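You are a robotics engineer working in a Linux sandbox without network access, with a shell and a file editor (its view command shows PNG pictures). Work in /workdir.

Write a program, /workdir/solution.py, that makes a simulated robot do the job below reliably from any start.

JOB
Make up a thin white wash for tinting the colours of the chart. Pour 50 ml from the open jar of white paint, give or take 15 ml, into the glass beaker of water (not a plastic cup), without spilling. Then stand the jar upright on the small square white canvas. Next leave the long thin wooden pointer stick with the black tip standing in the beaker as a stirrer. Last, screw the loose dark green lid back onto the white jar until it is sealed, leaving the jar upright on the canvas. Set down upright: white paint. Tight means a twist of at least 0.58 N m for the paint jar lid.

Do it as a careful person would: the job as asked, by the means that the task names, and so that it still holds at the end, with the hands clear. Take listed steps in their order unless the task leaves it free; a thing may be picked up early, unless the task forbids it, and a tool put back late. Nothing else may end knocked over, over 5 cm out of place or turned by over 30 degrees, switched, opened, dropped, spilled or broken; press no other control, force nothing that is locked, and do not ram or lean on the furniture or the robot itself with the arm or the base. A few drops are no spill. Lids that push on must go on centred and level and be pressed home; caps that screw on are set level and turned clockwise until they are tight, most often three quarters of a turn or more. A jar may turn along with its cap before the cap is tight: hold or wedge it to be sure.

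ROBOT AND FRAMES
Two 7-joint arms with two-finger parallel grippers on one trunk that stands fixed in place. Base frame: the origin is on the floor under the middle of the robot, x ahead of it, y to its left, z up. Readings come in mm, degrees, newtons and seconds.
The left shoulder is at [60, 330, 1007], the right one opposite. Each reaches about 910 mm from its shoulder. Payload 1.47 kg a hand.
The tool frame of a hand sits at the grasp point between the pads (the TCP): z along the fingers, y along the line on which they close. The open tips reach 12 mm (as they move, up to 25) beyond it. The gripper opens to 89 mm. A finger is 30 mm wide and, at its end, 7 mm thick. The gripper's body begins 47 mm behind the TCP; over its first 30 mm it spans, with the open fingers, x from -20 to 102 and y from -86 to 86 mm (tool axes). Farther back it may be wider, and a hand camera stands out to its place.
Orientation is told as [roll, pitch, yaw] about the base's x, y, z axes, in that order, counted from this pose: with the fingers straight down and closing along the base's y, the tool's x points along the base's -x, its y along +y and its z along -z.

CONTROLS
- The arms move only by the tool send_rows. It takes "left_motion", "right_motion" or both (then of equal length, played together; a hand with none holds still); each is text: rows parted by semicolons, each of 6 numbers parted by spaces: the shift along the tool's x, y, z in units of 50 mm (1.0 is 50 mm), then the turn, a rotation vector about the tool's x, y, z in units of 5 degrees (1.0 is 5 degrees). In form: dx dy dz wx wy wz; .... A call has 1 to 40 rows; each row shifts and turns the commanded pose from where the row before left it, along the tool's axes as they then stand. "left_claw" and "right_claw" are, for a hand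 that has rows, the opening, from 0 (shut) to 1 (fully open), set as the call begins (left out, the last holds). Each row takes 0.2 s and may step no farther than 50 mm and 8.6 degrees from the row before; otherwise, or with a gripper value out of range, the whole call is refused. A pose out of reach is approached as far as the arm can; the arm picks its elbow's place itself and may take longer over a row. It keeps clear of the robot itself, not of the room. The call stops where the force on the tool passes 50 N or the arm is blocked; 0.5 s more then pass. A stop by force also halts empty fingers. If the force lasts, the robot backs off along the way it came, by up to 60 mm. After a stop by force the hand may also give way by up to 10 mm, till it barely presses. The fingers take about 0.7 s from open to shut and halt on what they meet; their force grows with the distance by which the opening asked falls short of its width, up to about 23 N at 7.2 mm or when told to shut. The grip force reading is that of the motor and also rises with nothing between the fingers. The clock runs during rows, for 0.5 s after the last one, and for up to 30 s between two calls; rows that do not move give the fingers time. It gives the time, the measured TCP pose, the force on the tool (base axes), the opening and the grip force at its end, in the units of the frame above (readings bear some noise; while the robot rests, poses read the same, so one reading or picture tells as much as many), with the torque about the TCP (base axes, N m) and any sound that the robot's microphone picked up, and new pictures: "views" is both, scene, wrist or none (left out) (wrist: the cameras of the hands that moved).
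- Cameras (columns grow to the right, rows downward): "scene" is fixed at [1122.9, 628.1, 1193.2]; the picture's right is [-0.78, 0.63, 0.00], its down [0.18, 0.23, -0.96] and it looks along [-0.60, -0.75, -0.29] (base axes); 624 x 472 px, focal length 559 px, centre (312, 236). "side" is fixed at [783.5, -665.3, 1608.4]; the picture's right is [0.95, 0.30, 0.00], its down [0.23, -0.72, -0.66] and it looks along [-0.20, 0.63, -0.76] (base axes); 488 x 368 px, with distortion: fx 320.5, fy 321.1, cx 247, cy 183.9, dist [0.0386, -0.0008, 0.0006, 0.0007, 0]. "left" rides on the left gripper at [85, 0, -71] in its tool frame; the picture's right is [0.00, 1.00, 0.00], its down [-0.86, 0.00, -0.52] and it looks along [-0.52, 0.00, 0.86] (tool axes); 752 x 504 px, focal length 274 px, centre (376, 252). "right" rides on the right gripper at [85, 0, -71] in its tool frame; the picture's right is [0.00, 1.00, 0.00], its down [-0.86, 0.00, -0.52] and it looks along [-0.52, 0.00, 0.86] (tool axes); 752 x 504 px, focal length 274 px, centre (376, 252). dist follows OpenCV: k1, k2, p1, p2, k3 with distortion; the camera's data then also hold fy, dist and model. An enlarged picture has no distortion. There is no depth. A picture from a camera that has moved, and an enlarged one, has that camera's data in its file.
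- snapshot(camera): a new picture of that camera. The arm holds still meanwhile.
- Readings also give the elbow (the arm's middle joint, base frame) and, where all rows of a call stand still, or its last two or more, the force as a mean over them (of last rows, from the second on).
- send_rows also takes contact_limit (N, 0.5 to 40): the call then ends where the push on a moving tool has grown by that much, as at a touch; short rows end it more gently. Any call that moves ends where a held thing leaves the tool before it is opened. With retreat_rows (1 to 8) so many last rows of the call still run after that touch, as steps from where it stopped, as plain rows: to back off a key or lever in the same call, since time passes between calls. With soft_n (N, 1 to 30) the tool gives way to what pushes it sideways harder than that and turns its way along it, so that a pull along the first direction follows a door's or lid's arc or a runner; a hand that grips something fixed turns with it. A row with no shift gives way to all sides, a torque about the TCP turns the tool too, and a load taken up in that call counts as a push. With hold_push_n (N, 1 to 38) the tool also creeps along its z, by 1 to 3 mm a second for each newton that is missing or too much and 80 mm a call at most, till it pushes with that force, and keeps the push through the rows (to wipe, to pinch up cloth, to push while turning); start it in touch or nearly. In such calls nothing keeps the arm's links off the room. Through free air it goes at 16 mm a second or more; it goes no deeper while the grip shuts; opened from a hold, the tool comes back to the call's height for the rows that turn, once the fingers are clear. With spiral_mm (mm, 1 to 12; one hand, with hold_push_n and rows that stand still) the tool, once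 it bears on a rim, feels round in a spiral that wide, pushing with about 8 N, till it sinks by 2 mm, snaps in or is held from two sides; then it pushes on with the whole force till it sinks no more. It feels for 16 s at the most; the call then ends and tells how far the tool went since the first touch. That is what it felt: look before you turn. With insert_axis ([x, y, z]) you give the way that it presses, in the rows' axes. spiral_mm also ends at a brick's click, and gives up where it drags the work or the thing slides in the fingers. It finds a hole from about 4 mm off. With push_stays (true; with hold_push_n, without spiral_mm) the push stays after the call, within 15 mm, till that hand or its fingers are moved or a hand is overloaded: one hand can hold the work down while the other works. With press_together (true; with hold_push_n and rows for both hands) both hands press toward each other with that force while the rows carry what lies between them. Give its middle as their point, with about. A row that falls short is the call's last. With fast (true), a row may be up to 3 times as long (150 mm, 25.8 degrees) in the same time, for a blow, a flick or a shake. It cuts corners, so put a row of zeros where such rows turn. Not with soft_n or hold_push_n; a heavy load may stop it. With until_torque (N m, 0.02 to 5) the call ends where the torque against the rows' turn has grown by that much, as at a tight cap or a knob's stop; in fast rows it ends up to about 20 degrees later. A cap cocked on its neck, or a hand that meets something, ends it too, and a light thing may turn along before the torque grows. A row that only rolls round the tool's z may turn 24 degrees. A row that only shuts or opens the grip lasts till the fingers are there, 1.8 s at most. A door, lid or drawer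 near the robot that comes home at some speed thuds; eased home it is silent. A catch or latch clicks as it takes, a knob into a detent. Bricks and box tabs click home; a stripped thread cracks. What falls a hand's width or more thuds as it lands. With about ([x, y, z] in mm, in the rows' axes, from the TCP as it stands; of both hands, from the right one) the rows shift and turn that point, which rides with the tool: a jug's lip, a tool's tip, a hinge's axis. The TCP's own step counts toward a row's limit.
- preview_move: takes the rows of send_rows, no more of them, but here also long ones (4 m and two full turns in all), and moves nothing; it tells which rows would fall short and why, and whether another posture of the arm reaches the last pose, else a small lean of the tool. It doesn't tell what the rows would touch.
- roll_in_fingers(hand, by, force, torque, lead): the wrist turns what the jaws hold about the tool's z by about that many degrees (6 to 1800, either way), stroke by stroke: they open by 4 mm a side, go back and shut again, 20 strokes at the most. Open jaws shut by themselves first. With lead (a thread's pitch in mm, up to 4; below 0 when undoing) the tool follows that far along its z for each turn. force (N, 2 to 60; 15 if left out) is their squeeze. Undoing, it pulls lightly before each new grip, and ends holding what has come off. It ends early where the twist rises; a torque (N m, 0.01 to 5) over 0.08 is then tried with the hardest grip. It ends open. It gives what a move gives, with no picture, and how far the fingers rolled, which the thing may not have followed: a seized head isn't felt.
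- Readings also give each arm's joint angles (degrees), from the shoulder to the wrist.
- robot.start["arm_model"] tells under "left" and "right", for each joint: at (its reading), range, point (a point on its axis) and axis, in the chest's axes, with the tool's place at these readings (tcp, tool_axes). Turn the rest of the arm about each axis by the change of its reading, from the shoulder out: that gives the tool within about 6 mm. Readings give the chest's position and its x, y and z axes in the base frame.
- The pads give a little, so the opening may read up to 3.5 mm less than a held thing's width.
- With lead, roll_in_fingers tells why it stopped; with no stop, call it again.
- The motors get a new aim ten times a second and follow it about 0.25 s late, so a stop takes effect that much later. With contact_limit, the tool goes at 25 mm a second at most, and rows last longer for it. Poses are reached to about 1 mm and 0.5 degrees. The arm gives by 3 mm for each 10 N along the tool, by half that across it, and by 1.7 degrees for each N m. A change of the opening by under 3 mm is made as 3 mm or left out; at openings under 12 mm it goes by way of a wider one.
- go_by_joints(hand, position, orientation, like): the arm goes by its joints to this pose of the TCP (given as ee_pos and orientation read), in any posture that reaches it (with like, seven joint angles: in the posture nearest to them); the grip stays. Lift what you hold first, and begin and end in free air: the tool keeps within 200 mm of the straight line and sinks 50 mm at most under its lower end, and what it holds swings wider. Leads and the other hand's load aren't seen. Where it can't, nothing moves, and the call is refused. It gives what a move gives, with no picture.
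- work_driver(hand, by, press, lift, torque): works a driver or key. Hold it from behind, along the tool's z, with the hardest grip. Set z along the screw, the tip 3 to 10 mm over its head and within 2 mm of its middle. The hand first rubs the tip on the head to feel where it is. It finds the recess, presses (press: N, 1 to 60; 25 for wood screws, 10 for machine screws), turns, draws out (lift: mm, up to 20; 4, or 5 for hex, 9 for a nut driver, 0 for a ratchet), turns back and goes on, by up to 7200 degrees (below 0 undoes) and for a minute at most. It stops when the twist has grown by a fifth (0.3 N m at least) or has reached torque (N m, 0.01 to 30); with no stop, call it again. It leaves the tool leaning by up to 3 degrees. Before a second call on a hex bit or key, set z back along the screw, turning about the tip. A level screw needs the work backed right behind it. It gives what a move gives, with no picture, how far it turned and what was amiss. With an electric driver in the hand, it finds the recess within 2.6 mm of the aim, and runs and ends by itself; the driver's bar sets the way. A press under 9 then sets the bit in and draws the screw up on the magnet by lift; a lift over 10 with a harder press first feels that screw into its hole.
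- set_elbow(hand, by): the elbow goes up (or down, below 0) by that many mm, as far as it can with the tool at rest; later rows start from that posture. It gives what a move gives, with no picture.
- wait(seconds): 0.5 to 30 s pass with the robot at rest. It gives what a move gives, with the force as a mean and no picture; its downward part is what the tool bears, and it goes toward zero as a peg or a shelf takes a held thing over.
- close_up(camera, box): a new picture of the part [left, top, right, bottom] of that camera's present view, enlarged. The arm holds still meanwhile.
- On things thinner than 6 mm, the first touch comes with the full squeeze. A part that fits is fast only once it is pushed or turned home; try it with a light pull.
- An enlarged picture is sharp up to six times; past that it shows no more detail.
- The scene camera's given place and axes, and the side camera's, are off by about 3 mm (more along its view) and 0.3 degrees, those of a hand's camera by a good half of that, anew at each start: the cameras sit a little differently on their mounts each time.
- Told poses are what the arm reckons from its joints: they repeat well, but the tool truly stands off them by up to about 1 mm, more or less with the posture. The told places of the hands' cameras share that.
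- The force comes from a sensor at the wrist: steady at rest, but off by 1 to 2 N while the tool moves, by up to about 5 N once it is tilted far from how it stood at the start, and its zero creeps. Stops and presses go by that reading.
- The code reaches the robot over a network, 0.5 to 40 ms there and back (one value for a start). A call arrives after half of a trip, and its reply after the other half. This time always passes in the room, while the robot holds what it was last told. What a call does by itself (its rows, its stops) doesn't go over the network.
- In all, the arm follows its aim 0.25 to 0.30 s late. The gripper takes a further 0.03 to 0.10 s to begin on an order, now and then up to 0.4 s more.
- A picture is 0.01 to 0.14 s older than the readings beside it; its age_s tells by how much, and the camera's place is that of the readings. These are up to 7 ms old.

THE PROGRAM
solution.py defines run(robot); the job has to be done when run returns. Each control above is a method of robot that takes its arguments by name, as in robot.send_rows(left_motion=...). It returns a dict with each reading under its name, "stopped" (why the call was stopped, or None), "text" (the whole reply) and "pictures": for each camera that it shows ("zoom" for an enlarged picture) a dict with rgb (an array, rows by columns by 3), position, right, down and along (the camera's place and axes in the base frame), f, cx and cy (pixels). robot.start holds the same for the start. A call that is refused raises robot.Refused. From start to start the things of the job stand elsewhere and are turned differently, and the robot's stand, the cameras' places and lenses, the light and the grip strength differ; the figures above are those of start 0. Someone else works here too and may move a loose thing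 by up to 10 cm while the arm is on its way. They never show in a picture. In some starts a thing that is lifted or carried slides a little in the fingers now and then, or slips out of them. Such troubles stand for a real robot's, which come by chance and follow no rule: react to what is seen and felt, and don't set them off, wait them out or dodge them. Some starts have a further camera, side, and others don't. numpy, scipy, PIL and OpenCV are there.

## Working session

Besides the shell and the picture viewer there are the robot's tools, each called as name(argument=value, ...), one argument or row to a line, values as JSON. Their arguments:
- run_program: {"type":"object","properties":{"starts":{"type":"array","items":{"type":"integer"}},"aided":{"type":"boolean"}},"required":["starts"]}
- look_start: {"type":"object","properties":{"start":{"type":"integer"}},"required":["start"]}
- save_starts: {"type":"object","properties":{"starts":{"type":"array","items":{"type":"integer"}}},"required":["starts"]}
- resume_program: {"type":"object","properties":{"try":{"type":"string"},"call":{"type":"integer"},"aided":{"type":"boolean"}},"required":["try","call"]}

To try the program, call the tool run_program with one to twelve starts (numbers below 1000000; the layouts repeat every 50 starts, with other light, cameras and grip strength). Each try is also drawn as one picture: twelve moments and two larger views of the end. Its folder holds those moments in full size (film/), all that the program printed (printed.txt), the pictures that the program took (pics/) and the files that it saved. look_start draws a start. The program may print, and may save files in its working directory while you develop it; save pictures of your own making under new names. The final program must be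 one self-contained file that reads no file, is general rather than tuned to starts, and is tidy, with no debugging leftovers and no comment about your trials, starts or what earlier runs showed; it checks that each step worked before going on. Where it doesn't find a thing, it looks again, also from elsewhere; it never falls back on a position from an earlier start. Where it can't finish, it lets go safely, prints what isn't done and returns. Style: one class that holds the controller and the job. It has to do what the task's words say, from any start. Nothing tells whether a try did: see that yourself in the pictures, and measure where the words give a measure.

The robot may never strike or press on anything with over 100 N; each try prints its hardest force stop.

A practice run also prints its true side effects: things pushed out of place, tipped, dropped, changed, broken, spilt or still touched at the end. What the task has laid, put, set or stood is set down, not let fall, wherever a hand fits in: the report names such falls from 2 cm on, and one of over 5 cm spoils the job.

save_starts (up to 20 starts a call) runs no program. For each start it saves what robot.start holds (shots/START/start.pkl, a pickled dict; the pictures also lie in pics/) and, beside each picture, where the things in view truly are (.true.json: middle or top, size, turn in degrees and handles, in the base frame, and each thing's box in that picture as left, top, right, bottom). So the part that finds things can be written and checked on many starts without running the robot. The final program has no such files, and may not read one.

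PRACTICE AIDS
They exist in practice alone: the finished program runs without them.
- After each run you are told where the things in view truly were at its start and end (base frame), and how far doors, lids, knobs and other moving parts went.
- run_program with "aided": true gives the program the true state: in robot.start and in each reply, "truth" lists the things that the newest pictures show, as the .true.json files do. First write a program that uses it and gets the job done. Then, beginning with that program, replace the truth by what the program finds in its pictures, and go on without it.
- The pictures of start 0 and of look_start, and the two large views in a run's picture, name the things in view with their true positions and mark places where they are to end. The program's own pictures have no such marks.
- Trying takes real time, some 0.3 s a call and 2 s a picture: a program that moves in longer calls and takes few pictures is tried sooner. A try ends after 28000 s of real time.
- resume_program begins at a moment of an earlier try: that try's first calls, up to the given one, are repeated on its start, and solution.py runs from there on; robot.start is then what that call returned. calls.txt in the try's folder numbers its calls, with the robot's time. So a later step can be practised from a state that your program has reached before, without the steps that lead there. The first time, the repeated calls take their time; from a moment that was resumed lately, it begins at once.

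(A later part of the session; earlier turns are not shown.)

```bash
cd /workdir; cat dev/vis0.py; cat dev/e4.py; cat dev/mk.sh dev/mont.py dev/truth.py
```

```text
# ------------------------------------------------------------------ vision

def project(picture, points):
    """Pixel indices (column, row) of points in the base frame."""
    offset = np.asarray(points, float) - picture["position"]
    depth = np.maximum(offset @ picture["along"], 1e-3)
    x, y = offset @ picture["right"] / depth, offset @ picture["down"] / depth
    if picture.get("dist") is not None:
        k1, k2, p1, p2, k3 = picture["dist"]
        r2 = np.minimum(x * x + y * y, 3.0)
        gain = 1 + r2 * (k1 + r2 * (k2 + r2 * k3))
        x, y = (x * gain + 2 * p1 * x * y + p2 * (r2 + 2 * x * x),
                y * gain + p1 * (r2 + 2 * y * y) + 2 * p2 * x * y)
    return np.stack([picture["cx"] - 0.5 + picture["f"] * x,
                     picture["cy"] - 0.5 + picture.get("fy", picture["f"]) * y], -1)


def sample(image, pixels):
    flat = np.clip(pixels, -9, 9999).astype(np.float32).reshape(-1, pixels.shape[-2], 2)
    values = cv2.remap(image, flat[..., 0], flat[..., 1], cv2.INTER_LINEAR)
    return values.reshape(pixels.shape[:-1] + image.shape[2:])


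def edge_field(rgb, blur, floor):
    """Per pixel, the edge normal as (cos 2a, sin 2a), fading out where the edge is faint."""
    image = cv2.GaussianBlur(np.log(rgb.astype(np.float32) + 25), (0, 0), blur)
    gy, gx = np.gradient(image, axis=(0, 1))
    xx, yy, xy = (gx * gx).mean(-1), (gy * gy).mean(-1), (gx * gy).mean(-1)
    return np.dstack([xx - yy, 2 * xy]) / (xx + yy + floor ** 2)[..., None]


def circle(radius, count=96):
    angles = np.arange(count) * 2 * np.pi / count
    return radius * np.stack([np.cos(angles), np.sin(angles), 0 * angles], -1)


def edge_support(picture, field, outlines):
    """How well edges of the picture run along closed outlines, at each of their points."""
    pixels = project(picture, outlines)
    along = np.roll(pixels, -1, -2) - np.roll(pixels, 1, -2)
    angle = 2 * np.arctan2(along[..., 0], -along[..., 1])
    found = sample(field, pixels)
    strength = np.linalg.norm(found, axis=-1) + 1e-6
    agreement = (found[..., 0] * np.cos(angle) + found[..., 1] * np.sin(angle)) / strength
    return strength * np.maximum(agreement, 0) ** 6


def grid(*spans):
    """All offsets in a box; each span is (half width, step)."""
    ticks = [np.arange(-half, half + 1e-6, step) for half, step in spans]
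    return np.stack(np.meshgrid(*ticks, indexing="ij"), -1).reshape(-1, len(spans))


def fit_outline(picture, field, outline, centre, offsets):
    scores = edge_support(picture, field, (centre + offsets)[:, None] + outline).mean(-1)
    return centre + offsets[np.argmax(scores)], float(scores.max())


def fit_rim(picture, rim):
    scale = picture["f"] / ((rim - picture["position"]) @ picture["along"])
    field = cv2.GaussianBlur(edge_field(picture["rgb"], 1.2, 0.04), (0, 0), 0.8 * scale)
    rim, _ = fit_outline(picture, field, circle(RIM_RADIUS), rim, grid((8, 1.6), (8, 1.6), (6, 1)))
    return fit_outline(picture, field, circle(RIM_RADIUS), rim, grid((2, .5), (2, .5), (1.2, .3)))


def level_scores(picture, rim, depths):
    field = edge_field(picture["rgb"], 1.5, 0.012)
    rings = (rim + np.outer(depths - BEAKER_HEIGHT, Z))[:, None] + circle(WATER_RADIUS)
    return edge_support(picture, field, rings)


import pickle,time
J,BK,CV,ST,LD='white paint jar','brush water pot','mini canvas','pointer stick','paint jar lid'
class W:
    def __init__(s,robot):
        s.robot=robot; s.state={}; s.T={}; s.f=open('log.txt','w'); s.n=0; s.t0=time.time(); s.calls=-1
        s.note(robot.start)
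        st=robot.start
        s.chain={h:arm_chain(st,h) for h in('left','right')}
        s.aim={h:s.pose(h) for h in s.chain}
        s.mount={}
        for h in s.chain:
            p,R=s.pose(h); pic=st['pictures'][h]
            s.mount[h]={**pic,'position':R.T@(pic['position']-p),**{k:R.T@pic[k] for k in('right','down','along')}}
    def log(s,*a): print('%d %.1f'%(s.calls,s.state['t']),*[np.round(x,2).tolist() if isinstance(x,(np.ndarray,float)) else x for x in a],file=s.f,flush=True)
    def note(s,rep):
        s.state.update(rep); s.calls+=1
        for x in rep.get('truth',[]):
            n=x['name']
            if n in(J,BK,CV,ST,LD):
                if n not in s.T or np.abs(np.subtract(x['centre'],s.T[n]['centre'])).max()>2 and n not in getattr(s,'held',()): s.log('  TRUTH',n,x['centre'],x['yaw'],x['tilt'])
                s.T[n]=x
        ex=[l for l in rep['text'].split('\n') if not l.startswith(('left_','right_','chest','t:','taken','left joints','right joints'))]
        if ex: s.log('  TEXT',[e[:130] for e in ex])
        return rep
    def tr(s,*ns):
        for n in ns: s.log('  tr',n,s.T[n]['centre'],s.T[n]['yaw'],s.T[n]['tilt'])
    def C(s,n): return np.array(s.T[n]['centre'])
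    def pose(s,h): return np.array(s.state[h+'_ee_pos'],float),Rotation.from_euler('xyz',s.state[h+'_orientation'],degrees=True).as_matrix()@FINGERS_DOWN
    def follow(s,h,poses,claw=None,rest=0,**kw):
        p,R=s.aim[h]; rows=[]
        for q,Q in poses:
            rows.append(np.r_[R.T@(q-p)/50,Rotation.from_matrix(R.T@Q).as_rotvec(degrees=True)/5]); p,R=q,Q
        rows+=[np.zeros(6)]*rest
        if claw is not None: kw[h+'_claw']=claw
        for i in range(0,len(rows),40):
            rep=s.note(s.robot.send_rows(**{h+'_motion':';'.join(' '.join('%.5f'%v for v in r) for r in rows[i:i+40])},**kw))
            if rep['stopped']: break
        q,Q=s.pose(h); e=np.linalg.norm(q-p); a=angle_between(Q,R)
        s.aim[h]=(p,R) if not rep['stopped'] and e<4 and a<2 and 'hold_push_n' not in kw else (q,Q)
        s.log('mv',h,q.round(1),'BAD' if (e>4 or a>2) and not rep['stopped'] else '','err',(q-p).round(1),round(a,1),'j',np.round(s.state[h+'_joint angles']).astype(int),'F',s.state[h+'_wrist_force'],s.state[h+'_torque'],'w',s.state[h+'_gripper_width'])
        return rep
    def move(s,h,q=None,Q=None,step=40,tn=7,**kw):
        p,R=s.aim[h]; q=p if q is None else np.array(q,float); Q=R if Q is None else Q
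        w=Rotation.from_matrix(R.T@Q).as_rotvec()
        n=int(np.ceil(max(1,np.linalg.norm(q-p)/step,angle_between(R,Q)/tn)))
        k=np.cumsum([1]*n if n<2 or 'contact_limit' in kw else [.3,.7]+[1]*(n-2)+[.7,.3])/n
        return s.follow(h,[(p+(q-p)*u,R@Rotation.from_rotvec(w*u).as_matrix()) for u in k],**kw)
    def travel(s,h,p,R):
        p=np.array(p,float); q=inverse_kinematics(s.chain[h],p,R)
        kw={} if q is None else dict(like=q.tolist())
        s.note(s.robot.go_by_joints(hand=h,position=p.tolist(),orientation=Rotation.from_matrix(R@FINGERS_DOWN).as_euler('xyz',degrees=True).tolist(),**kw))
        s.aim[h]=(p,R); s.log('travel',h,p,None if q is None else q.round(),s.state[h+'_joint angles'],s.pose(h)[0]-p)
    def grip(s,h,c): s.follow(h,[],claw=c,rest=1); return s.state[h+'_gripper_width']
    def weigh(s,h): return -s.note(s.robot.wait(seconds=0.6))[h+'_mean force'][2]
    def look(s,h,name,c=None,r=0):
        if c is None: pic=s.note(s.robot.snapshot(camera=h))['pictures'][h]
        else:
            p,R=s.pose(h); m=s.mount[h]; l=R.T@(c-p); uv=project(m,l); rr=r*m['f']/((l-m['position'])@m['along'])
            size=m['rgb'].shape[1::-1]
            pic=s.note(s.robot.close_up(camera=h,box=[int(v) for v in np.r_[np.clip(uv-rr,0,size),np.clip(uv+rr,0,size)]]))['pictures']['zoom']
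        cv2.imwrite(name+'.png',pic['rgb'][...,::-1])
        pickle.dump({**{k:v for k,v in pic.items() if k!='rgb'},'T':dict(s.T),'t':s.state['t'],'pose':s.pose(h) if h in s.chain else None},open(name+'.pkl','wb'))
        return pic
    def park(s,h): s.travel(h,[470,250 if h=='left' else -220,1080],facing(0,45))
    def take_jar(s,h,tag):
        R=facing(0,24)
        def g(): return at_height(s.C(J),TABLE+58)-8*X
        s.travel(h,g()-R[:,2]*100+70*Z,R); s.look(h,tag+'a',s.C(J),150)
        s.move(h,g()-R[:,2]*100,R,rest=1); s.look(h,tag+'b',s.C(J),85)
        s.move(h,g()-R[:,2]*90,R)
        s.move(h,g(),R,step=25); s.look(h,tag+'c'); s.tr(J)
        w0=s.weigh(h); s.held=(J,); s.grip(h,0); s.move(h,s.aim[h][0]+25*Z,step=12); w=s.weigh(h)-w0; s.log('WEIGHT',w); s.look(h,tag+'d'); s.tr(J)
        return w
    def jar_pose(s,foot,hd): return foot+58*Z-8*toward(hd),facing(hd,24)
    def put_jar(s,h,foot,hd,tag):
        s.move(h,*s.jar_pose(foot+10*Z,hd),step=20); s.move(h,*s.jar_pose(foot-6*Z,hd),step=2.5,contact_limit=4); s.look(h,tag+'a'); s.tr(J)
        s.grip(h,1); s.held=(); p,R=s.aim[h]; s.move(h,p-100*R[:,2]); s.look(h,tag+'b',foot+63*Z,90); s.move(h,p-100*R[:,2]+70*Z); s.park(h)
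    def run(s):
        L,Rr='left','right'; SL,SR=s.chain[L]['points'][0],s.chain[Rr]['points'][0]
        s.park(L); s.park(Rr); s.look(L,'ovL'); s.look(Rr,'ovR')
        s.look(L,'ovLz',np.array([720,220,800.]),200); s.look(Rr,'ovRz',np.array([640,-190,800.]),200)
        w=s.take_jar(L,'j1'); home=at_height(s.C(J),TABLE)
        s.move(L,s.aim[L][0]+100*Z,step=20)
        bk=s.C(BK); hd=heading_of(bk+70*Y-SL)-6
        s.move(L,*s.jar_pose(at_height(bk,TABLE+125)+[-60,90,0],hd),step=25); s.look(L,'carry'); s.tr(J)
        d=at_height(bk-SR,0); D=np.linalg.norm(d); d/=D; q=SR+d*min(800,D-230)
        s.travel(Rr,at_height(q,980),facing(heading_of(d),25)); s.look(Rr,'bk1',bk,160); bk=s.C(BK); s.look(Rr,'bk2',bk+15*Z,70)
        s.move(Rr,at_height(q,835),facing(heading_of(d),20),rest=2)
        n=toward(hd-80); ax=np.cross(Z,n); lip=n*NECK_RADIUS+(JAR_HEIGHT-58)*Z+8*toward(hd)
        def pp(th):
            Q=turn(ax,th); return at_height(bk,856+np.interp(th,[0,20,30,40,50,60,70,80,90],[145,135,112,92,74,56,36,23,20]))-8*n-Q@lip,Q@facing(hd,24)
        s.move(L,*pp(0),step=20); cur=0
        def tilt(to,rate,rest=0):
            nonlocal cur
            s.follow(L,[pp(t) for t in np.linspace(cur,to,int(np.ceil(abs(to-cur)/rate))+1)[1:]],rest=rest); cur=to
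        tilt(79-(w-2.1)*11-13,5); tilt(cur+4,1.5); s.look(L,'tilted'); s.tr(J)
        pic=s.look(Rr,'p00',bk+15*Z,72); rim,sc=fit_rim(pic,at_height(bk,TABLE+BEAKER_HEIGHT)); s.log('rim',rim,sc)
        wt=np.maximum(circle(1)@-d,0)
        def lev(pic,lo,hi):
            dep=np.arange(lo,hi,0.2); sc=ndimage.gaussian_filter1d(level_scores(pic,rim,dep)@wt/wt.sum(),2); return dep[sc.argmax()],sc.max()
        l0,sc=lev(pic,30,50); l=l0; s.log('LEVEL',0,cur,l0,sc); on=None
        for k in range(1,25):
            v=(l-l0)*ML_PER_MM
            if on is None and v>4: on=cur
            if v>45 or on is not None and cur>on+8: break
            tilt(cur+(2 if on is None else np.clip((48-v)/14,0.3,2)),1,rest=1)
            l,sc=lev(s.look(Rr,'p%02d'%k,bk+15*Z,72),l-1.5,l+10); s.log('LEVEL',k,cur,l,sc,(l-l0)*ML_PER_MM)
        tilt(cur-12,4); l,sc=lev(s.look(Rr,'q0',bk+15*Z,72),l-3,l+10); s.log('LEVEL back',l,sc,(l-l0)*ML_PER_MM)
        tilt(0,6); l,sc=lev(s.look(Rr,'q1',bk+15*Z,72),l0,l0+30); s.log('LEVEL up',l,sc,(l-l0)*ML_PER_MM); s.look(L,'upright'); s.tr(J,BK)
        s.follow(L,[],rest=8); l,sc=lev(s.look(Rr,'q2',bk+15*Z,72),l0,l0+30); s.log('LEVEL final',l,sc,(l-l0)*ML_PER_MM,'real',time.time()-s.t0)
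        s.move(Rr,at_height(q-80*d,950)); s.park(Rr); s.look(Rr,'cv0',s.C(CV),150)
        def spot():
            cv=s.C(CV); hd=heading_of(cv-SL); return at_height(cv,776)-toward(hd)*np.clip(apart(cv,SL)-870,0,12),hd
        foot,hd=spot(); h=L
        if apart(foot,SL)>875:
            s.move(L,*s.jar_pose(home+110*Z,0),step=25); s.put_jar(L,home,0,'put0'); h=Rr; s.take_jar(Rr,'j2'); s.move(h,s.aim[h][0]+55*Z,step=20)
        s.move(h,*s.jar_pose(foot+65*Z-90*toward(hd),hd),step=25,tn=4); s.look(h,'cv1'); s.tr(J); foot,hd=spot()
        s.move(h,*s.jar_pose(foot+65*Z,hd),step=25)
        s.put_jar(h,foot,hd,'put1')
        # stick
        s.look(L,'st0',s.C(ST),200)
        def sg(): yaw=s.T[ST]['yaw']; return at_height(s.C(ST)-toward(yaw)*36,TABLE+28),facing(yaw+180,90)
        g,S=sg(); s.travel(L,g+110*Z,S); s.look(L,'st1'); g,S=sg()
        s.move(L,g+25*Z,S,claw=0.35); s.look(L,'st2'); g,S=sg(); s.move(L,g+12*Z,S); s.move(L,g,S,step=3,contact_limit=5); s.held=(ST,); s.grip(L,0)
        s.move(L,g+60*Z); s.look(L,'st3'); s.tr(ST); up=at_height(g,940); s.move(L,up)
        y0=s.T[ST]['yaw']+180; bk=s.C(BK); hd=heading_of(bk-SL)
        s.follow(L,[(up,facing(y,90)) for y in np.linspace(y0,360+hd,12)[1:]])
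        def sp(lean,off,z): Q=facing(hd,lean); return at_height(bk+off*toward(hd),z)-Q@[-170,0,23],Q
        s.move(L,*sp(20,-120,880)); s.look(L,'st4'); s.look(L,'st4z',bk,110); s.tr(ST); bk=s.C(BK)
        s.move(L,*sp(20,0,880)); s.look(L,'st5'); s.tr(ST)
        s.move(L,*sp(26,-22,775),step=15); s.move(L,*sp(27,-24,761),step=2,contact_limit=2.5); s.look(L,'st6'); s.tr(ST,BK)
        s.grip(L,0.4); s.held=(); p,Q=s.aim[L]; s.move(L,p-120*Q[:,2]); s.grip(L,1); s.look(L,'st7'); s.tr(ST,BK); s.park(L); s.look(L,'st8',bk+70*Z,160); s.tr(ST,BK)
        # lid
        s.look(Rr,'ld0',s.C(LD),150)
        Dn=facing(135,90); lg=lambda:at_height(s.C(LD),783)
        top=at_height(s.C(J),902)
        s.travel(Rr,top+55*Z+20*toward(135),Dn); s.look(Rr,'top0'); s.look(Rr,'top1',top,50); s.tr(J)
        s.move(Rr,lg()+175*Z); s.move(Rr,lg()+55*Z,rest=1); s.look(Rr,'ld1',lg(),70); s.move(Rr,lg()+45*Z)
        s.move(Rr,lg(),step=20); s.held=(LD,); s.grip(Rr,0); s.move(Rr,s.aim[Rr][0]+165*Z); s.look(Rr,'ld2'); s.tr(LD,J)
        top=at_height(s.C(J),902); s.move(Rr,top+45*Z); s.look(Rr,'ld3'); s.tr(LD,J); top=at_height(s.C(J),902); s.move(Rr,top+30*Z)
        s.move(Rr,top-2*Z,step=2.5,contact_limit=5)
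        rep=s.note(s.robot.roll_in_fingers(hand=Rr,by=400,force=20,torque=0.07,lead=3)); s.aim[Rr]=s.pose(Rr); s.log('rolled',*s.aim[Rr][:1],s.state['right_orientation'],s.state['right_gripper_width']); s.look(Rr,'ld4'); s.tr(LD,J,CV)
        s.grip(Rr,1); jar=s.C(J); hd=heading_of(jar-SL); p=at_height(jar,904)
        y0=heading_of(s.aim[Rr][1][:,0])
        s.move(Rr,p+5*Z); s.follow(Rr,[(p+5*Z,facing(y,90)) for y in np.linspace(y0,hd+20,14)[1:]]); s.move(Rr,p); s.grip(Rr,0)
        over=max(0,apart(jar,SL)-905); s.held=(J,LD)
        if over: s.move(Rr,p-over*toward(hd),step=5)
        s.look(Rr,'ld5'); s.tr(LD,J,CV); jar=s.C(J); hl=hd+15; H=facing(hl,14); g=at_height(jar,846)-22*toward(hl)
        s.travel(L,g-110*toward(hd)+70*Z,facing(hl,20)); s.move(L,g-80*H[:,2],H); s.look(L,'hold0'); s.move(L,g,step=15); s.grip(L,0); s.look(L,'hold1'); s.look('scene','hold2'); s.tr(LD,J,CV)
        p,R=s.aim[Rr]
        for k in range(1,13):
            s.move(Rr,p,turn(Z,-4*k)@R,tn=2); s.tr(LD,J)
            if s.state['right_torque'][2]>0.85: break
        s.grip(Rr,1); s.move(Rr,p+45*Z); s.grip(L,1); s.move(L,g-90*H[:,2]); s.look(L,'end'); s.tr(LD,J,CV); s.log('real',time.time()-s.t0)
def run(robot):
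    w=W(robot)
    try: w.run()
    except Exception as e:
        import traceback; w.log('EXC',traceback.format_exc()); print(repr(e)[:300])
#!/bin/bash
cat /workdir/dev/lib.py /workdir/dev/$1 > /workdir/solution.py
import sys,cv2,numpy as np
def mont(files,out,cols=3,w=None):
    ims=[cv2.imread(f) if isinstance(f,str) else f for f in files]
    w=w or max(i.shape[1] for i in ims)
    ims=[cv2.resize(i,(w,int(i.shape[0]*w/i.shape[1])),interpolation=cv2.INTER_AREA if w<i.shape[1] else cv2.INTER_CUBIC) for i in ims]
    h=max(i.shape[0] for i in ims)
    rows=(len(ims)+cols-1)//cols
    M=np.zeros((rows*h,cols*w,3),np.uint8)
    for k,i in enumerate(ims):
        M[k//cols*h:k//cols*h+i.shape[0],k%cols*w:(k%cols+1)*w]=i
        if isinstance(files[k],str): cv2.putText(M,files[k][-34:],(k%cols*w+3,k//cols*h+12),0,0.4,(0,255,255),1)
    cv2.imwrite(out,M)
if __name__=='__main__':
    mont(sys.argv[4:],sys.argv[1],int(sys.argv[2]),int(sys.argv[3]) or None)
import json,glob,pickle,sys
def truth(s):
    T={}
    for f in glob.glob(f'/workdir/shots/{s}/pics/*.true.json'):
        for t in json.load(open(f))['things']:
            if 'tape' in t['name']: continue
            T[t['name']]=t
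    return T
if __name__=='__main__':
  import os
  for s in sorted(map(int,os.listdir('/workdir/shots'))):
    d=pickle.load(open(f'/workdir/shots/{s}/start.pkl','rb'))
    print(s,d['left_ee_pos'],d['right_ee_pos'],d['chest position'],list(d['pictures']),d['pictures']['scene']['position'],d['pictures']['left']['f'],d['pictures']['left']['rgb'].shape)
    for n,t in sorted(truth(s).items()): print('    ',n,t['centre'],t['size'],t['yaw'],t['foot_top_z'])
```

```bash
cd /workdir; cut -c1-260 runs/005_start3/log.txt
```

```text
0 0.0   TRUTH white paint jar [620.0, -50.0, 824.0] -90.0 0
0 0.0   TRUTH brush water pot [678.0, 354.0, 809.0] 62.0 0
0 0.0   TRUTH mini canvas [573.0, -256.0, 768.0] 82.0 0
0 0.0   TRUTH pointer stick [556.0, 95.0, 765.0] 8.0 0
0 0.0   TRUTH paint jar lid [490.0, -150.0, 771.0] -90.0 0
1 4.0 travel left [470.0, 250.0, 1080.0] [13.0, -41.0, 0.0, 153.0, -22.0, 26.0, 29.0] [13.4, -41.1, -0.3, 152.8, -22.2, 25.9, 29.5] [0.1, -0.3, -0.6]
2 8.3 travel right [470.0, -220.0, 1080.0] [18.0, -39.0, 0.0, 151.0, -28.0, 27.0, 38.0] [16.4, -38.9, 1.4, 150.8, -26.2, 27.2, 37.0] [0.1, -0.2, 0.3]
5 8.3   TEXT ['2.00 times; it has an f, cx and cy of its own']
6 8.3   TEXT ['1.91 times; it has an f, cx and cy of its own']
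7 11.5 travel left [520.65, -50.0, 929.17] [64.0, 37.0, 0.0, 108.0, 83.0, -56.0, -39.0] [63.0, 36.6, 0.8, 108.4, 82.9, -56.0, -38.7] [-0.15, -0.6, 0.03]
8 11.5   TEXT ['1.52 times; it has an f, cx and cy of its own']
9 13.1 mv left [520.9, -49.6, 859.3]  err [0.3, 0.4, 0.1] 0.0 j [63, 46, 0, 109, 76, -57, -27] F [0.3, 0.0, 0.2] [0.01, 0.03, 0.1] w 88.8
10 13.1   TEXT ['2.06 times; it has an f, cx and cy of its own']
11 14.0 mv left [529.9, -50.3, 854.9]  err [0.1, -0.3, -0.2] 0.1 j [63, 47, 0, 107, 76, -56, -28] F [0.1, 0.0, 0.2] [0.01, 0.02, 0.09] w 88.8
12 15.8 mv left [612.2, -49.6, 817.8]  err [0.2, 0.4, -0.7] 0.1 j [57, 58, -4, 92, 72, -50, -30] F [0.3, 0.4, -0.2] [-0.02, -0.03, 0.03] w 88.8
13 15.8   tr white paint jar [620.0, -50.0, 824.0] -90.0 0
15 18.6 mv left [611.8, -49.8, 818.1]  err [-0.2, 0.2, -0.4] 0.1 j [57, 58, -4, 92, 72, -50, -30] F [0.1, 0.3, 0.0] [-0.03, -0.03, 0.06] w 73.6
16 20.1 mv left [612.6, -49.9, 843.0]  err [0.6, 0.1, -0.5] 0.1 j [57, 55, -4, 93, 74, -49, -33] F [0.5, -0.1, -2.3] [0.01, 0.04, 0.1] w 73.6
17 21.3 WEIGHT 2.12
18 21.3   tr white paint jar [621.0, -50.0, 849.0] -90.0 0
19 23.4 mv left [612.3, -50.0, 943.3]  err [0.3, 0.0, -0.2] 0.1 j [57, 43, -2, 92, 85, -48, -50] F [0.5, 0.3, -2.5] [-0.01, 0.0, 0.05] w 73.6
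20 28.4 mv left [610.6, 444.8, 943.6]  err [0.6, 1.2, 0.1] 0.3 j [-4, 17, -19, 144, -27, -50, 15] F [0.3, 0.4, -2.5] [-0.01, 0.0, 0.05] w 73.6
21 28.4   tr white paint jar [619.0, 445.0, 950.0] -87.0 0
22 30.5 travel right [523.8, 183.35, 980.0] [48.0, 26.0, 0.0, 119.0, -0.0, -29.0, 0.0] [48.3, 25.4, -0.6, 118.7, -0.3, -28.9, 0.4] [0.7, 0.35, 0.6]
23 30.5   TEXT ['2.14 times; it has an f, cx and cy of its own']
24 30.5   TEXT ['4.75 times; it has an f, cx and cy of its own']
25 32.8 mv right [523.7, 183.6, 834.4]  err [-0.1, 0.3, -0.6] 0.2 j [48, 51, 0, 112, 0, -53, 0] F [0.2, 0.3, -0.2] [0.0, -0.02, 0.05] w 88.8
26 34.6 mv left [662.2, 391.4, 932.7]  err [0.6, 0.3, 0.2] 0.3 j [4, 23, -16, 137, -13, -46, 11] F [0.1, -0.1, -2.5] [0.01, -0.02, 0.11] w 73.6
27 38.0 mv left [652.4, 434.3, 901.3]  err [0.4, 0.5, -0.0] 0.2 j [46, 45, -45, 133, 34, -44, -51] F [0.1, 0.4, -2.5] [-0.01, -0.02, 0.07] w 73.6
28 39.2 mv left [652.3, 434.3, 898.5]  err [0.2, 0.8, -0.1] 0.3 j [48, 48, -46, 132, 37, -44, -54] F [0.3, 0.5, -2.6] [-0.01, -0.03, 0.07] w 73.6
29 39.2   tr white paint jar [662.0, 430.0, 899.0] -104.0 70
30 39.2   TEXT ['3.29 times; it has an f, cx and cy of its own']
30 39.2 rim [679.0, 351.8, 857.2] 0.59
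30 39.2 LEVEL 0 69.78 41.0 0.61
31 40.7 mv left [653.0, 434.1, 898.2]  err [0.9, 0.8, -0.3] 0.4 j [48, 49, -47, 132, 37, -44, -55] F [0.5, 0.3, -2.6] [0.01, -0.03, 0.1] w 73.6
32 40.7   TEXT ['3.29 times; it has an f, cx and cy of its own']
32 40.7 LEVEL 1 71.78 41.1 0.62 0.34
33 42.0 mv left [652.6, 433.2, 898.8]  err [0.4, 0.3, 0.3] 0.2 j [49, 51, -48, 132, 38, -44, -56] F [0.3, 0.4, -2.5] [0.0, -0.01, 0.08] w 73.6
34 42.0   TEXT ['3.29 times; it has an f, cx and cy of its own']
34 42.0 LEVEL 2 73.78 41.0 0.61 0.0
35 43.3 mv left [652.7, 433.3, 898.6]  err [0.4, 0.8, 0.1] 0.5 j [50, 52, -48, 132, 40, -44, -58] F [0.4, 0.6, -2.2] [-0.04, 0.03, 0.06] w 73.6
36 43.3   TEXT ['3.29 times; it has an f, cx and cy of its own']
36 43.3 LEVEL 3 75.78 41.1 0.61 0.34
37 44.6 mv left [652.5, 432.4, 898.6]  err [0.1, 0.4, 0.1] 0.3 j [51, 54, -49, 131, 41, -44, -59] F [0.2, 0.1, -2.2] [-0.01, 0.02, 0.11] w 73.6
38 44.6   TEXT ['3.29 times; it has an f, cx and cy of its own']
38 44.6 LEVEL 4 77.78 42.2 0.59 4.07
39 45.9 mv left [653.0, 431.5, 898.6]  err [0.4, 0.1, 0.2] 0.3 j [52, 55, -50, 131, 43, -44, -60] F [0.2, 0.3, -2.4] [0.0, -0.03, 0.09] w 73.6
40 45.9   TEXT ['3.29 times; it has an f, cx and cy of its own']
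40 45.9 LEVEL 5 79.78 43.3 0.49 7.8
41 47.2 mv left [653.4, 430.8, 900.5]  err [0.7, 0.1, 0.4] 0.4 j [53, 56, -50, 130, 44, -43, -62] F [0.5, 0.3, -2.3] [0.01, 0.0, 0.12] w 73.6
42 47.2   TEXT ['3.27 times; it has an f, cx and cy of its own']
42 47.2 LEVEL 6 81.78 46.2 0.54 17.63
43 48.5 mv left [652.8, 430.3, 902.2]  err [-0.1, 0.4, 0.2] 0.4 j [54, 57, -51, 130, 45, -43, -63] F [0.2, -0.2, -2.1] [0.01, 0.0, 0.15] w 73.6
44 48.5   TEXT ['3.29 times; it has an f, cx and cy of its own']
44 48.5 LEVEL 7 83.78 49.7 0.51 29.49
45 49.9 mv left [653.3, 429.7, 903.5]  err [0.3, 0.4, 0.2] 0.3 j [55, 58, -52, 130, 46, -43, -64] F [0.6, 0.2, -1.8] [0.0, 0.01, 0.14] w 73.6
46 49.9   TEXT ['3.27 times; it has an f, cx and cy of its own']
46 49.9 LEVEL 8 85.1 53.2 0.41 41.36
47 51.0 mv left [653.2, 430.0, 904.4]  err [0.1, 0.9, 0.7] 0.3 j [55, 59, -52, 130, 46, -42, -65] F [0.2, 0.4, -2.0] [0.01, -0.03, 0.07] w 73.6
48 51.0   TEXT ['3.29 times; it has an f, cx and cy of its own']
48 51.0 LEVEL 9 85.58 55.3 0.5 48.48
49 52.3 mv left [652.0, 432.8, 897.7]  err [-0.2, -0.2, -0.8] 0.2 j [49, 51, -48, 132, 38, -44, -56] F [0.4, 0.4, -1.9] [-0.01, -0.01, 0.08] w 73.6
50 52.3   TEXT ['3.29 times; it has an f, cx and cy of its own']
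50 52.3 LEVEL back 56.9 0.35 53.9
51 55.6 mv left [661.7, 391.2, 933.3]  err [0.1, 0.1, 0.8] 0.2 j [6, 23, -17, 137, -13, -47, 12] F [0.6, 0.3, -1.2] [-0.01, 0.07, 0.07] w 73.6
52 55.6   TEXT ['3.29 times; it has an f, cx and cy of its own']
52 55.6 LEVEL up 56.8 0.43 53.56
53 55.6   tr white paint jar [670.0, 392.0, 939.0] -87.0 0
53 55.6   tr brush water pot [678.0, 354.0, 809.0] 62.0 0
54 58.0 mv left [661.5, 391.1, 932.4]  err [-0.1, -0.0, -0.1] 0.2 j [6, 23, -17, 137, -13, -47, 12] F [0.3, 0.1, -2.0] [0.0, -0.03, 0.09] w 73.6
55 58.0   TEXT ['3.29 times; it has an f, cx and cy of its own']
55 58.0 LEVEL final 56.6 0.43 52.89 real 1302.16
56 60.0 mv right [469.7, 123.8, 950.1]  err [-0.5, -0.2, 0.1] 0.2 j [47, 23, 1, 137, 0, -50, -1] F [0.5, 0.1, -0.1] [-0.01, 0.01, 0.09] w 88.8
57 62.4   TRUTH paint jar lid [940.0, 435.0, 796.0] -90.0 90
57 62.4 travel right [470.0, -220.0, 1080.0] [18.0, -39.0, 0.0, 151.0, -28.0, 27.0, 38.0] [16.2, -39.0, 1.6, 150.9, -25.9, 27.2, 36.7] [-0.1, -0.6, -0.2]
58 62.4   TRUTH paint jar lid [490.0, -150.0, 771.0] -90.0 0
58 62.4   TRUTH paint jar lid [940.0, 435.0, 796.0] -90.0 90
58 62.4   TEXT ['2.64 times; it has an f, cx and cy of its own']
59 68.3   TRUTH paint jar lid [490.0, -150.0, 771.0] -90.0 0
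59 68.3 mv left [507.3, -182.0, 898.8]  err [-1.2, 0.2, -0.2] 0.2 j [45, 36, 5, 120, 2, -42, -4] F [0.9, 0.4, -2.1] [-0.07, 0.04, -0.07] w 73.6
60 68.3   tr white paint jar [513.0, -188.0, 906.0] -138.0 0
61 70.2 mv left [566.2, -249.7, 899.2]  err [-1.5, 0.3, 0.2] 0.3 j [47, 48, 4, 97, 3, -30, -5] F [0.4, 0.6, -2.0] [-0.07, 0.02, -0.04] w 73.6
62 71.7 mv left [566.7, -249.8, 844.2]  err [-1.0, 0.2, 0.2] 0.2 j [46, 56, 4, 94, 2, -35, -5] F [0.6, 0.1, -2.0] [-0.03, 0.03, -0.01] w 73.6
63 74.1   TEXT ["stopped in row 7 (left hand): the force on the tool changed by as much as was asked; the commanded pose now lies on the row's line"]
63 74.1 mv left [566.8, -249.5, 832.0]  err [-0.9, 0.5, 4.0] 0.2 j [46, 58, 4, 93, 2, -36, -5] F [0.5, 0.4, 0.1] [-0.09, 0.01, -0.02] w 73.6
64 74.1   tr white paint jar [572.0, -256.0, 839.0] -138.0 0
65 75.1 mv left [566.8, -249.5, 831.9]  err [0.0, 0.0, -0.1] 0.0 j [46, 58, 4, 93, 2, -36, -5] F [0.5, 0.2, -0.4] [-0.06, 0.0, 0.0] w 88.8
66 76.7 mv left [506.4, -180.5, 873.1]  err [-0.2, 0.2, 0.6] 0.1 j [45, 40, 5, 119, 2, -46, -4] F [0.5, 0.4, -0.3] [-0.06, 0.02, -0.03] w 88.8
67 76.7   TEXT ['1.95 times; it has an f, cx and cy of its own']
68 78.2 mv left [506.6, -180.3, 942.2]  err [-0.0, 0.4, -0.3] 0.1 j [44, 30, 6, 122, 3, -38, -4] F [0.4, 0.3, -0.5] [-0.09, -0.01, -0.02] w 88.8
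69 80.5 travel left [470.0, 250.0, 1080.0] [13.0, -41.0, 0.0, 153.0, -22.0, 26.0, 29.0] [13.7, -41.2, -0.8, 152.8, -21.9, 25.9, 28.9] [-0.3, 0.3, -0.3]
70 80.5   TEXT ['1.98 times; it has an f, cx and cy of its own']
71 84.8 travel left [520.35, 89.99, 898.5] [28.0, 13.0, 0.0, 112.0, -0.0, 55.0, -144.0] [23.2, 13.6, 4.5, 111.8, -1.1, 54.9, -143.7] [0.25, 0.21, -0.5]
73 86.4 mv left [520.1, 90.2, 813.2]  err [-0.3, 0.2, -0.3] 0.2 j [26, 21, 1, 116, 0, 43, -144] F [0.2, 0.5, -0.3] [-0.07, 0.04, 0.0] w 30.8
75 87.3 mv left [520.0, 90.3, 800.9]  err [-0.4, 0.3, 0.4] 0.2 j [26, 23, 1, 117, 0, 41, -144] F [-0.4, 0.3, -0.2] [-0.05, -0.05, -0.01] w 30.8
76 88.7 mv left [520.0, 90.1, 788.5]  err [-0.4, 0.1, 0.0] 0.2 j [26, 24, 1, 117, -1, 39, -144] F [-0.2, 0.5, -0.1] [-0.07, -0.03, 0.0] w 30.8
77 89.9 mv left [520.1, 90.1, 788.6]  err [-0.3, 0.1, 0.1] 0.2 j [26, 24, 1, 117, -1, 39, -144] F [0.2, 0.6, -0.1] [-0.11, 0.02, 0.0] w 6.9
78 91.3 mv left [520.3, 89.7, 849.1]  err [-0.1, -0.3, 0.6] 0.2 j [26, 18, 2, 115, -1, 48, -144] F [0.1, 0.5, -0.4] [-0.08, 0.02, -0.01] w 6.9
79 91.3   tr pointer stick [556.0, 95.0, 825.0] 8.0 0
80 92.9 mv left [520.1, 90.1, 940.6]  err [-0.3, 0.1, 0.6] 0.2 j [25, 11, 3, 108, 0, 61, -144] F [-0.4, 0.8, -0.6] [-0.13, -0.06, -0.01] w 6.9
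81 95.7 mv left [520.0, 89.9, 940.0]  err [-0.4, -0.1, 0.0] 0.3 j [39, 11, -12, 108, 3, 61, 28] F [-0.4, 0.9, -0.3] [-0.15, -0.05, -0.01] w 6.9
82 99.1 mv left [594.4, 351.0, 1048.3]  err [-0.2, 0.2, 0.7] 0.1 j [40, -16, -44, 132, -160, 11, 150] F [0.0, 0.0, -0.3] [0.0, -0.06, 0.1] w 6.9
84 99.1   TEXT ['2.86 times; it has an f, cx and cy of its own']
84 99.1   tr pointer stick [605.0, 351.0, 1006.0] -178.0 70
85 101.2   TRUTH paint jar lid [940.0, 435.0, 796.0] -90.0 90
85 101.2 mv left [715.1, 355.2, 1047.9]  err [0.6, -0.2, 0.3] 0.1 j [122, -18, -124, 108, -151, 10, 137] F [0.4, 0.4, 0.2] [-0.03, 0.05, 0.04] w 6.9
86 101.2   TRUTH paint jar lid [490.0, -150.0, 771.0] -90.0 0
86 101.2   TRUTH paint jar lid [940.0, 435.0, 796.0] -90.0 90
86 101.2   tr pointer stick [725.0, 356.0, 1006.0] -177.0 70
87 103.8   TRUTH paint jar lid [490.0, -150.0, 771.0] -90.0 0
87 103.8 mv left [709.6, 355.5, 937.7]  err [-0.2, 0.3, -0.2] 0.2 j [127, -29, -127, 112, -155, 18, 134] F [0.3, 0.4, -0.3] [-0.02, -0.02, 0.05] w 6.9
88 105.7   TRUTH paint jar lid [940.0, 435.0, 796.0] -90.0 90
88 105.7   TRUTH paint jar lid [490.0, -150.0, 771.0] -90.0 0
88 105.7   TEXT ["stopped in row 7 (left hand): the force on the tool changed by as much as was asked; the commanded pose now lies on the row's line"]
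88 105.7 mv left [710.3, 355.5, 929.6]  err [-0.4, 0.2, 6.7] 0.6 j [127, -30, -128, 112, -154, 18, 132] F [0.1, 0.4, -0.1] [-0.03, -0.02, 0.04] w 6.9
89 105.7   TRUTH paint jar lid [940.0, 435.0, 796.0] -90.0 90
89 105.7   TRUTH paint jar lid [490.0, -150.0, 771.0] -90.0 0
89 105.7   tr pointer stick [716.0, 356.0, 886.0] -178.0 63
89 105.7   tr brush water pot [678.0, 354.0, 809.0] 62.0 0
90 107.0   TRUTH paint jar lid [940.0, 435.0, 796.0] -90.0 90
90 107.0   TRUTH paint jar lid [490.0, -150.0, 771.0] -90.0 0
90 107.0 mv left [710.4, 355.6, 929.6]  err [0.1, 0.1, 0.0] 0.5 j [127, -31, -128, 112, -154, 18, 132] F [0.5, 0.5, 0.0] [-0.03, 0.02, 0.04] w 36.0
91 108.8 mv left [602.9, 351.1, 983.7]  err [0.0, -0.4, 0.7] 0.4 j [71, -15, -76, 132, -156, 13, 142] F [0.4, 0.3, -0.3] [-0.02, -0.03, 0.05] w 36.0
92 110.0 mv left [603.0, 351.2, 984.0]  err [0.1, -0.3, 1.0] 0.4 j [71, -15, -76, 132, -156, 13, 142] F [0.5, 0.0, 0.0] [-0.01, 0.02, 0.09] w 88.8
93 110.0   tr pointer stick [722.0, 357.0, 880.0] -179.0 59
93 110.0   tr brush water pot [678.0, 354.0, 809.0] 62.0 0
94 113.4 travel left [470.0, 250.0, 1080.0] [13.0, -41.0, 0.0, 153.0, -22.0, 26.0, 29.0] [13.5, -41.2, -0.5, 153.0, -22.6, 25.5, 29.7] [0.3, -0.2, -0.3]
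95 113.4   TEXT ['2.01 times; it has an f, cx and cy of its own']
95 113.4   tr pointer stick [722.0, 357.0, 880.0] -179.0 59
95 113.4   tr brush water pot [678.0, 354.0, 809.0] 62.0 0
96 113.4   TEXT ['2.51 times; it has an f, cx and cy of its own']
97 117.5 travel right [557.86, -241.86, 957.0] [10.0, 7.0, 0.0, 110.0, -0.0, 63.0, -125.0] [11.1, 7.3, -1.2, 109.8, 0.2, 62.9, -125.1] [0.24, -0.14, 0.2]
99 117.5   TEXT ['2.96 times; it has an f, cx and cy of its own']
99 117.5   tr white paint jar [572.0, -256.0, 839.0] -138.0 0
100 119.2 mv right [489.6, -149.2, 957.9]  err [-0.4, 0.8, -0.1] 0.1 j [18, 0, 5, 119, 0, 61, -112] F [0.4, -0.1, -0.1] [0.04, 0.07, 0.01] w 88.8
101 121.0 mv right [489.6, -150.0, 837.4]  err [-0.4, 0.0, -0.6] 0.0 j [18, 10, 5, 128, -1, 42, -111] F [0.2, -0.1, 0.0] [0.03, 0.04, 0.0] w 88.8
102 121.0   TEXT ['1.98 times; it has an f, cx and cy of its own']
103 121.9 mv right [489.9, -149.8, 828.1]  err [-0.1, 0.2, 0.1] 0.0 j [18, 11, 5, 128, -2, 41, -111] F [0.3, 0.0, -0.1] [0.02, 0.05, 0.0] w 88.8
104 123.5 mv right [489.8, -149.9, 782.7]  err [-0.2, 0.1, -0.3] 0.0 j [18, 17, 5, 129, -3, 34, -110] F [0.2, 0.0, -0.2] [0.02, 0.04, 0.0] w 88.8
105 125.2 mv right [489.8, -149.9, 782.9]  err [-0.2, 0.1, -0.1] 0.1 j [18, 17, 5, 129, -3, 34, -110] F [0.2, 0.0, -0.2] [0.02, 0.05, 0.0] w 68.5
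106 127.2 mv right [489.9, -149.9, 947.5]  err [-0.1, 0.1, -0.5] 0.0 j [16, 0, 6, 120, 0, 60, -112] F [0.2, -0.1, -0.1] [0.03, 0.03, 0.0] w 68.5
107 127.2   tr paint jar lid [490.0, -150.0, 935.0] -90.0 0
107 127.2   tr white paint jar [572.0, -256.0, 839.0] -138.0 0
108 129.1 mv right [571.8, -256.3, 946.9]  err [-0.2, -0.3, -0.1] 0.1 j [8, 10, 0, 108, 0, 62, -127] F [0.2, 0.0, -0.2] [0.01, 0.02, 0.01] w 68.5
109 129.1   tr paint jar lid [572.0, -256.0, 934.0] -90.0 0
109 129.1   tr white paint jar [572.0, -256.0, 839.0] -138.0 0
110 130.0 mv right [572.2, -255.9, 932.3]  err [0.2, 0.1, 0.3] 0.1 j [8, 11, 0, 110, 0, 60, -127] F [0.1, 0.1, 0.0] [0.0, 0.03, -0.01] w 68.5
111 132.9   TEXT ["stopped in row 12 (right hand): the force on the tool changed by as much as was asked; the commanded pose now lies on the row's li"]
111 132.9 mv right [572.2, -256.3, 909.6]  err [0.2, -0.3, 9.6] 0.1 j [8, 12, 0, 112, 0, 56, -127] F [0.0, -0.1, 1.0] [0.03, 0.04, 0.01] w 68.5
112 155.7   TEXT ['fingers rolled: 400.0', 'strokes: 3']
112 155.7 rolled [571.8, -256.0, 909.1] [-0.1, 0.1, 95.0] 84.4
113 155.7   tr paint jar lid [572.0, -256.0, 897.0] -130.0 0
113 155.7   tr white paint jar [572.0, -256.0, 839.0] -146.0 0
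113 155.7   tr mini canvas [573.0, -256.0, 768.0] 82.0 0
114 156.8 mv right [571.8, -256.0, 909.1]  err [0.0, 0.0, 0.0] 0.0 j [22, 13, -15, 112, 4, 56, 90] F [0.2, -0.1, -0.2] [0.05, 0.03, 0.0] w 88.3
115 157.5 mv right [571.8, -256.1, 909.1]  err [-0.2, -0.1, 0.1] 0.0 j [22, 13, -15, 112, 4, 56, 90] F [0.2, -0.1, 0.0] [0.05, 0.03, 0.0] w 88.3
116 160.7 mv right [571.9, -255.7, 908.3]  err [-0.1, 0.3, -0.7] 0.3 j [17, 13, -9, 111, 3, 56, 35] F [0.1, -0.1, 0.0] [0.03, 0.01, 0.01] w 88.3
117 161.5 mv right [572.3, -255.8, 903.3]  err [0.3, 0.2, -0.7] 0.3 j [17, 13, -9, 112, 3, 56, 35] F [0.1, 0.3, 0.0] [-0.02, 0.02, 0.01] w 88.3
118 163.3 mv right [572.1, -256.0, 903.3]  err [0.1, 0.0, -0.7] 0.3 j [17, 13, -9, 112, 3, 56, 35] F [0.0, 0.0, 0.0] [0.01, 0.01, 0.01] w 67.6
119 163.3   tr paint jar lid [572.0, -255.0, 897.0] -130.0 0
119 163.3   tr white paint jar [572.0, -255.0, 839.0] -147.0 0
119 163.3   tr mini canvas [573.0, -256.0, 768.0] 82.0 0
120 165.6 travel left [481.38, -159.89, 916.0] [61.0, 35.0, 0.0, 123.0, 34.0, -51.0, -13.0] [60.3, 34.5, 0.9, 123.2, 33.5, -50.7, -13.2] [-0.28, 0.39, -0.3]
121 167.0 mv left [489.2, -199.4, 865.6]  err [-0.1, 0.1, 0.2] 0.3 j [62, 51, 0, 109, 32, -59, -11] F [-0.1, -0.3, -0.4] [-0.04, -0.05, 0.14] w 88.8
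123 169.3 mv left [553.4, -242.4, 846.0]  err [-0.3, 0.3, 0.0] 0.2 j [61, 63, -3, 88, 32, -49, -14] F [0.4, 0.4, 0.1] [-0.02, 0.03, 0.02] w 88.8
124 170.8 mv left [553.4, -242.1, 846.3]  err [-0.3, 0.6, 0.3] 0.2 j [61, 63, -3, 88, 33, -49, -14] F [1.2, 3.0, 0.1] [-0.07, 0.0, -0.02] w 76.4
126 170.8   tr paint jar lid [572.0, -256.0, 897.0] -130.0 0
126 170.8   tr white paint jar [572.0, -256.0, 839.0] -147.0 0
126 170.8   tr mini canvas [573.0, -256.0, 768.0] 82.0 0
127 172.6 mv right [572.1, -256.3, 903.2]  err [0.1, -0.3, -0.8] 0.4 j [17, 13, -10, 112, 3, 56, 39] F [-0.8, -2.2, 0.3] [-0.04, 0.05, 0.07] w 67.6
127 172.6   tr paint jar lid [572.0, -256.0, 897.0] -134.0 0
127 172.6   tr white paint jar [572.0, -256.0, 839.0] -147.0 0
128 173.9 mv right [572.0, -256.6, 903.2]  err [0.0, -0.6, -0.8] 0.3 j [17, 13, -10, 112, 3, 56, 43] F [-0.5, -1.3, 0.1] [0.02, 0.06, 0.07] w 67.6
128 173.9   tr paint jar lid [572.0, -256.0, 897.0] -138.0 0
128 173.9   tr white paint jar [572.0, -256.0, 839.0] -147.0 0
129 175.5 mv right [572.3, -256.5, 903.1]  err [0.3, -0.5, -0.9] 0.5 j [18, 13, -10, 112, 3, 56, 46] F [-1.5, -2.1, 0.4] [0.0, 0.02, 0.07] w 67.6
129 175.5   tr paint jar lid [572.0, -256.0, 897.0] -142.0 0
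129 175.5   tr white paint jar [572.0, -256.0, 839.0] -147.0 0
130 176.9 mv right [572.2, -256.5, 903.1]  err [0.2, -0.5, -0.9] 0.4 j [18, 13, -11, 112, 3, 56, 51] F [-1.3, -2.4, 0.3] [-0.01, 0.06, 0.06] w 67.6
130 176.9   tr paint jar lid [572.0, -256.0, 897.0] -146.0 0
130 176.9   tr white paint jar [572.0, -256.0, 839.0] -147.0 0
131 178.5 mv right [572.3, -256.5, 903.1]  err [0.3, -0.5, -0.9] 0.5 j [18, 13, -11, 112, 3, 56, 54] F [-1.3, -2.5, 0.1] [-0.02, 0.04, 0.08] w 67.6
131 178.5   tr paint jar lid [572.0, -256.0, 897.0] -150.0 0
131 178.5   tr white paint jar [572.0, -256.0, 839.0] -147.0 0
132 179.9 mv right [572.3, -256.5, 903.1]  err [0.3, -0.5, -0.9] 0.4 j [19, 13, -11, 112, 3, 56, 59] F [-1.3, -2.4, 0.2] [0.03, 0.04, 0.06] w 67.6
132 179.9   tr paint jar lid [572.0, -256.0, 897.0] -154.0 0
132 179.9   tr white paint jar [572.0, -256.0, 839.0] -147.0 0
133 181.3 mv right [572.3, -256.6, 903.0]  err [0.3, -0.6, -1.0] 0.4 j [19, 13, -12, 112, 3, 56, 62] F [-1.2, -1.7, 0.1] [-0.05, 0.09, 0.07] w 67.6
133 181.3   tr paint jar lid [572.0, -256.0, 897.0] -158.0 0
133 181.3   tr white paint jar [572.0, -256.0, 839.0] -147.0 0
134 182.9 mv right [572.1, -256.6, 903.0]  err [0.1, -0.6, -1.0] 0.3 j [19, 13, -12, 112, 4, 56, 66] F [-1.2, -2.3, 0.2] [0.0, 0.01, 0.07] w 67.6
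134 182.9   tr paint jar lid [572.0, -256.0, 897.0] -162.0 0
134 182.9   tr white paint jar [572.0, -256.0, 839.0] -147.0 0
135 184.5 mv right [572.1, -256.5, 903.0]  err [0.1, -0.5, -1.0] 0.4 j [20, 13, -12, 112, 4, 56, 70] F [-1.3, -2.7, -0.2] [0.02, 0.03, 0.08] w 67.6
135 184.5   tr paint jar lid [572.0, -256.0, 897.0] -166.0 0
135 184.5   tr white paint jar [571.0, -256.0, 839.0] -147.0 0
136 185.9 mv right [572.0, -256.6, 902.9]  err [0.0, -0.6, -1.1] 0.3 j [20, 13, -13, 112, 4, 56, 74] F [-0.8, -1.8, -0.1] [0.03, 0.0, 0.07] w 67.6
136 185.9   tr paint jar lid [572.0, -256.0, 897.0] -170.0 0
136 185.9   tr white paint jar [571.0, -256.0, 839.0] -147.0 0
137 187.3 mv right [572.1, -256.6, 902.9]  err [0.1, -0.6, -1.1] 0.3 j [20, 13, -13, 112, 4, 56, 78] F [-0.9, -2.4, 0.0] [0.02, 0.0, 0.07] w 67.6
137 187.3   tr paint jar lid [572.0, -256.0, 897.0] -174.0 0
137 187.3   tr white paint jar [571.0, -256.0, 839.0] -147.0 0
138 188.9 mv right [572.1, -256.7, 902.9]  err [0.1, -0.7, -1.1] 0.4 j [21, 13, -14, 112, 4, 56, 82] F [-1.0, -2.0, 0.1] [0.01, 0.0, 0.07] w 67.6
138 188.9   tr paint jar lid [572.0, -256.0, 897.0] -178.0 0
138 188.9   tr white paint jar [571.0, -257.0, 839.0] -147.0 0
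139 189.8 mv right [572.5, -255.8, 903.7]  err [0.5, 0.2, -0.3] 0.4 j [21, 13, -14, 112, 4, 56, 82] F [0.1, 0.3, 0.2] [-0.01, 0.03, 0.0] w 88.8
140 191.2 mv right [571.8, -256.3, 949.0]  err [-0.2, -0.3, 0.0] 0.3 j [21, 10, -14, 108, 3, 63, 83] F [0.4, 0.1, 0.0] [0.01, 0.05, 0.01] w 88.8
141 192.2 mv left [553.2, -242.8, 846.2]  err [-0.5, -0.1, 0.2] 0.2 j [61, 63, -3, 88, 33, -49, -14] F [0.4, 0.1, 0.1] [-0.01, 0.04, 0.05] w 88.8
142 193.8 mv left [480.9, -194.6, 867.9]  err [-0.3, -0.5, 0.1] 0.3 j [62, 50, 1, 112, 33, -60, -11] F [0.2, 0.2, -0.2] [-0.03, 0.0, 0.05] w 88.8
143 193.8   tr paint jar lid [571.0, -257.0, 896.0] -178.0 0
143 193.8   tr white paint jar [571.0, -257.0, 839.0] -147.0 0
143 193.8   tr mini canvas [573.0, -256.0, 768.0] 82.0 0
143 193.8 real 1942.93
```

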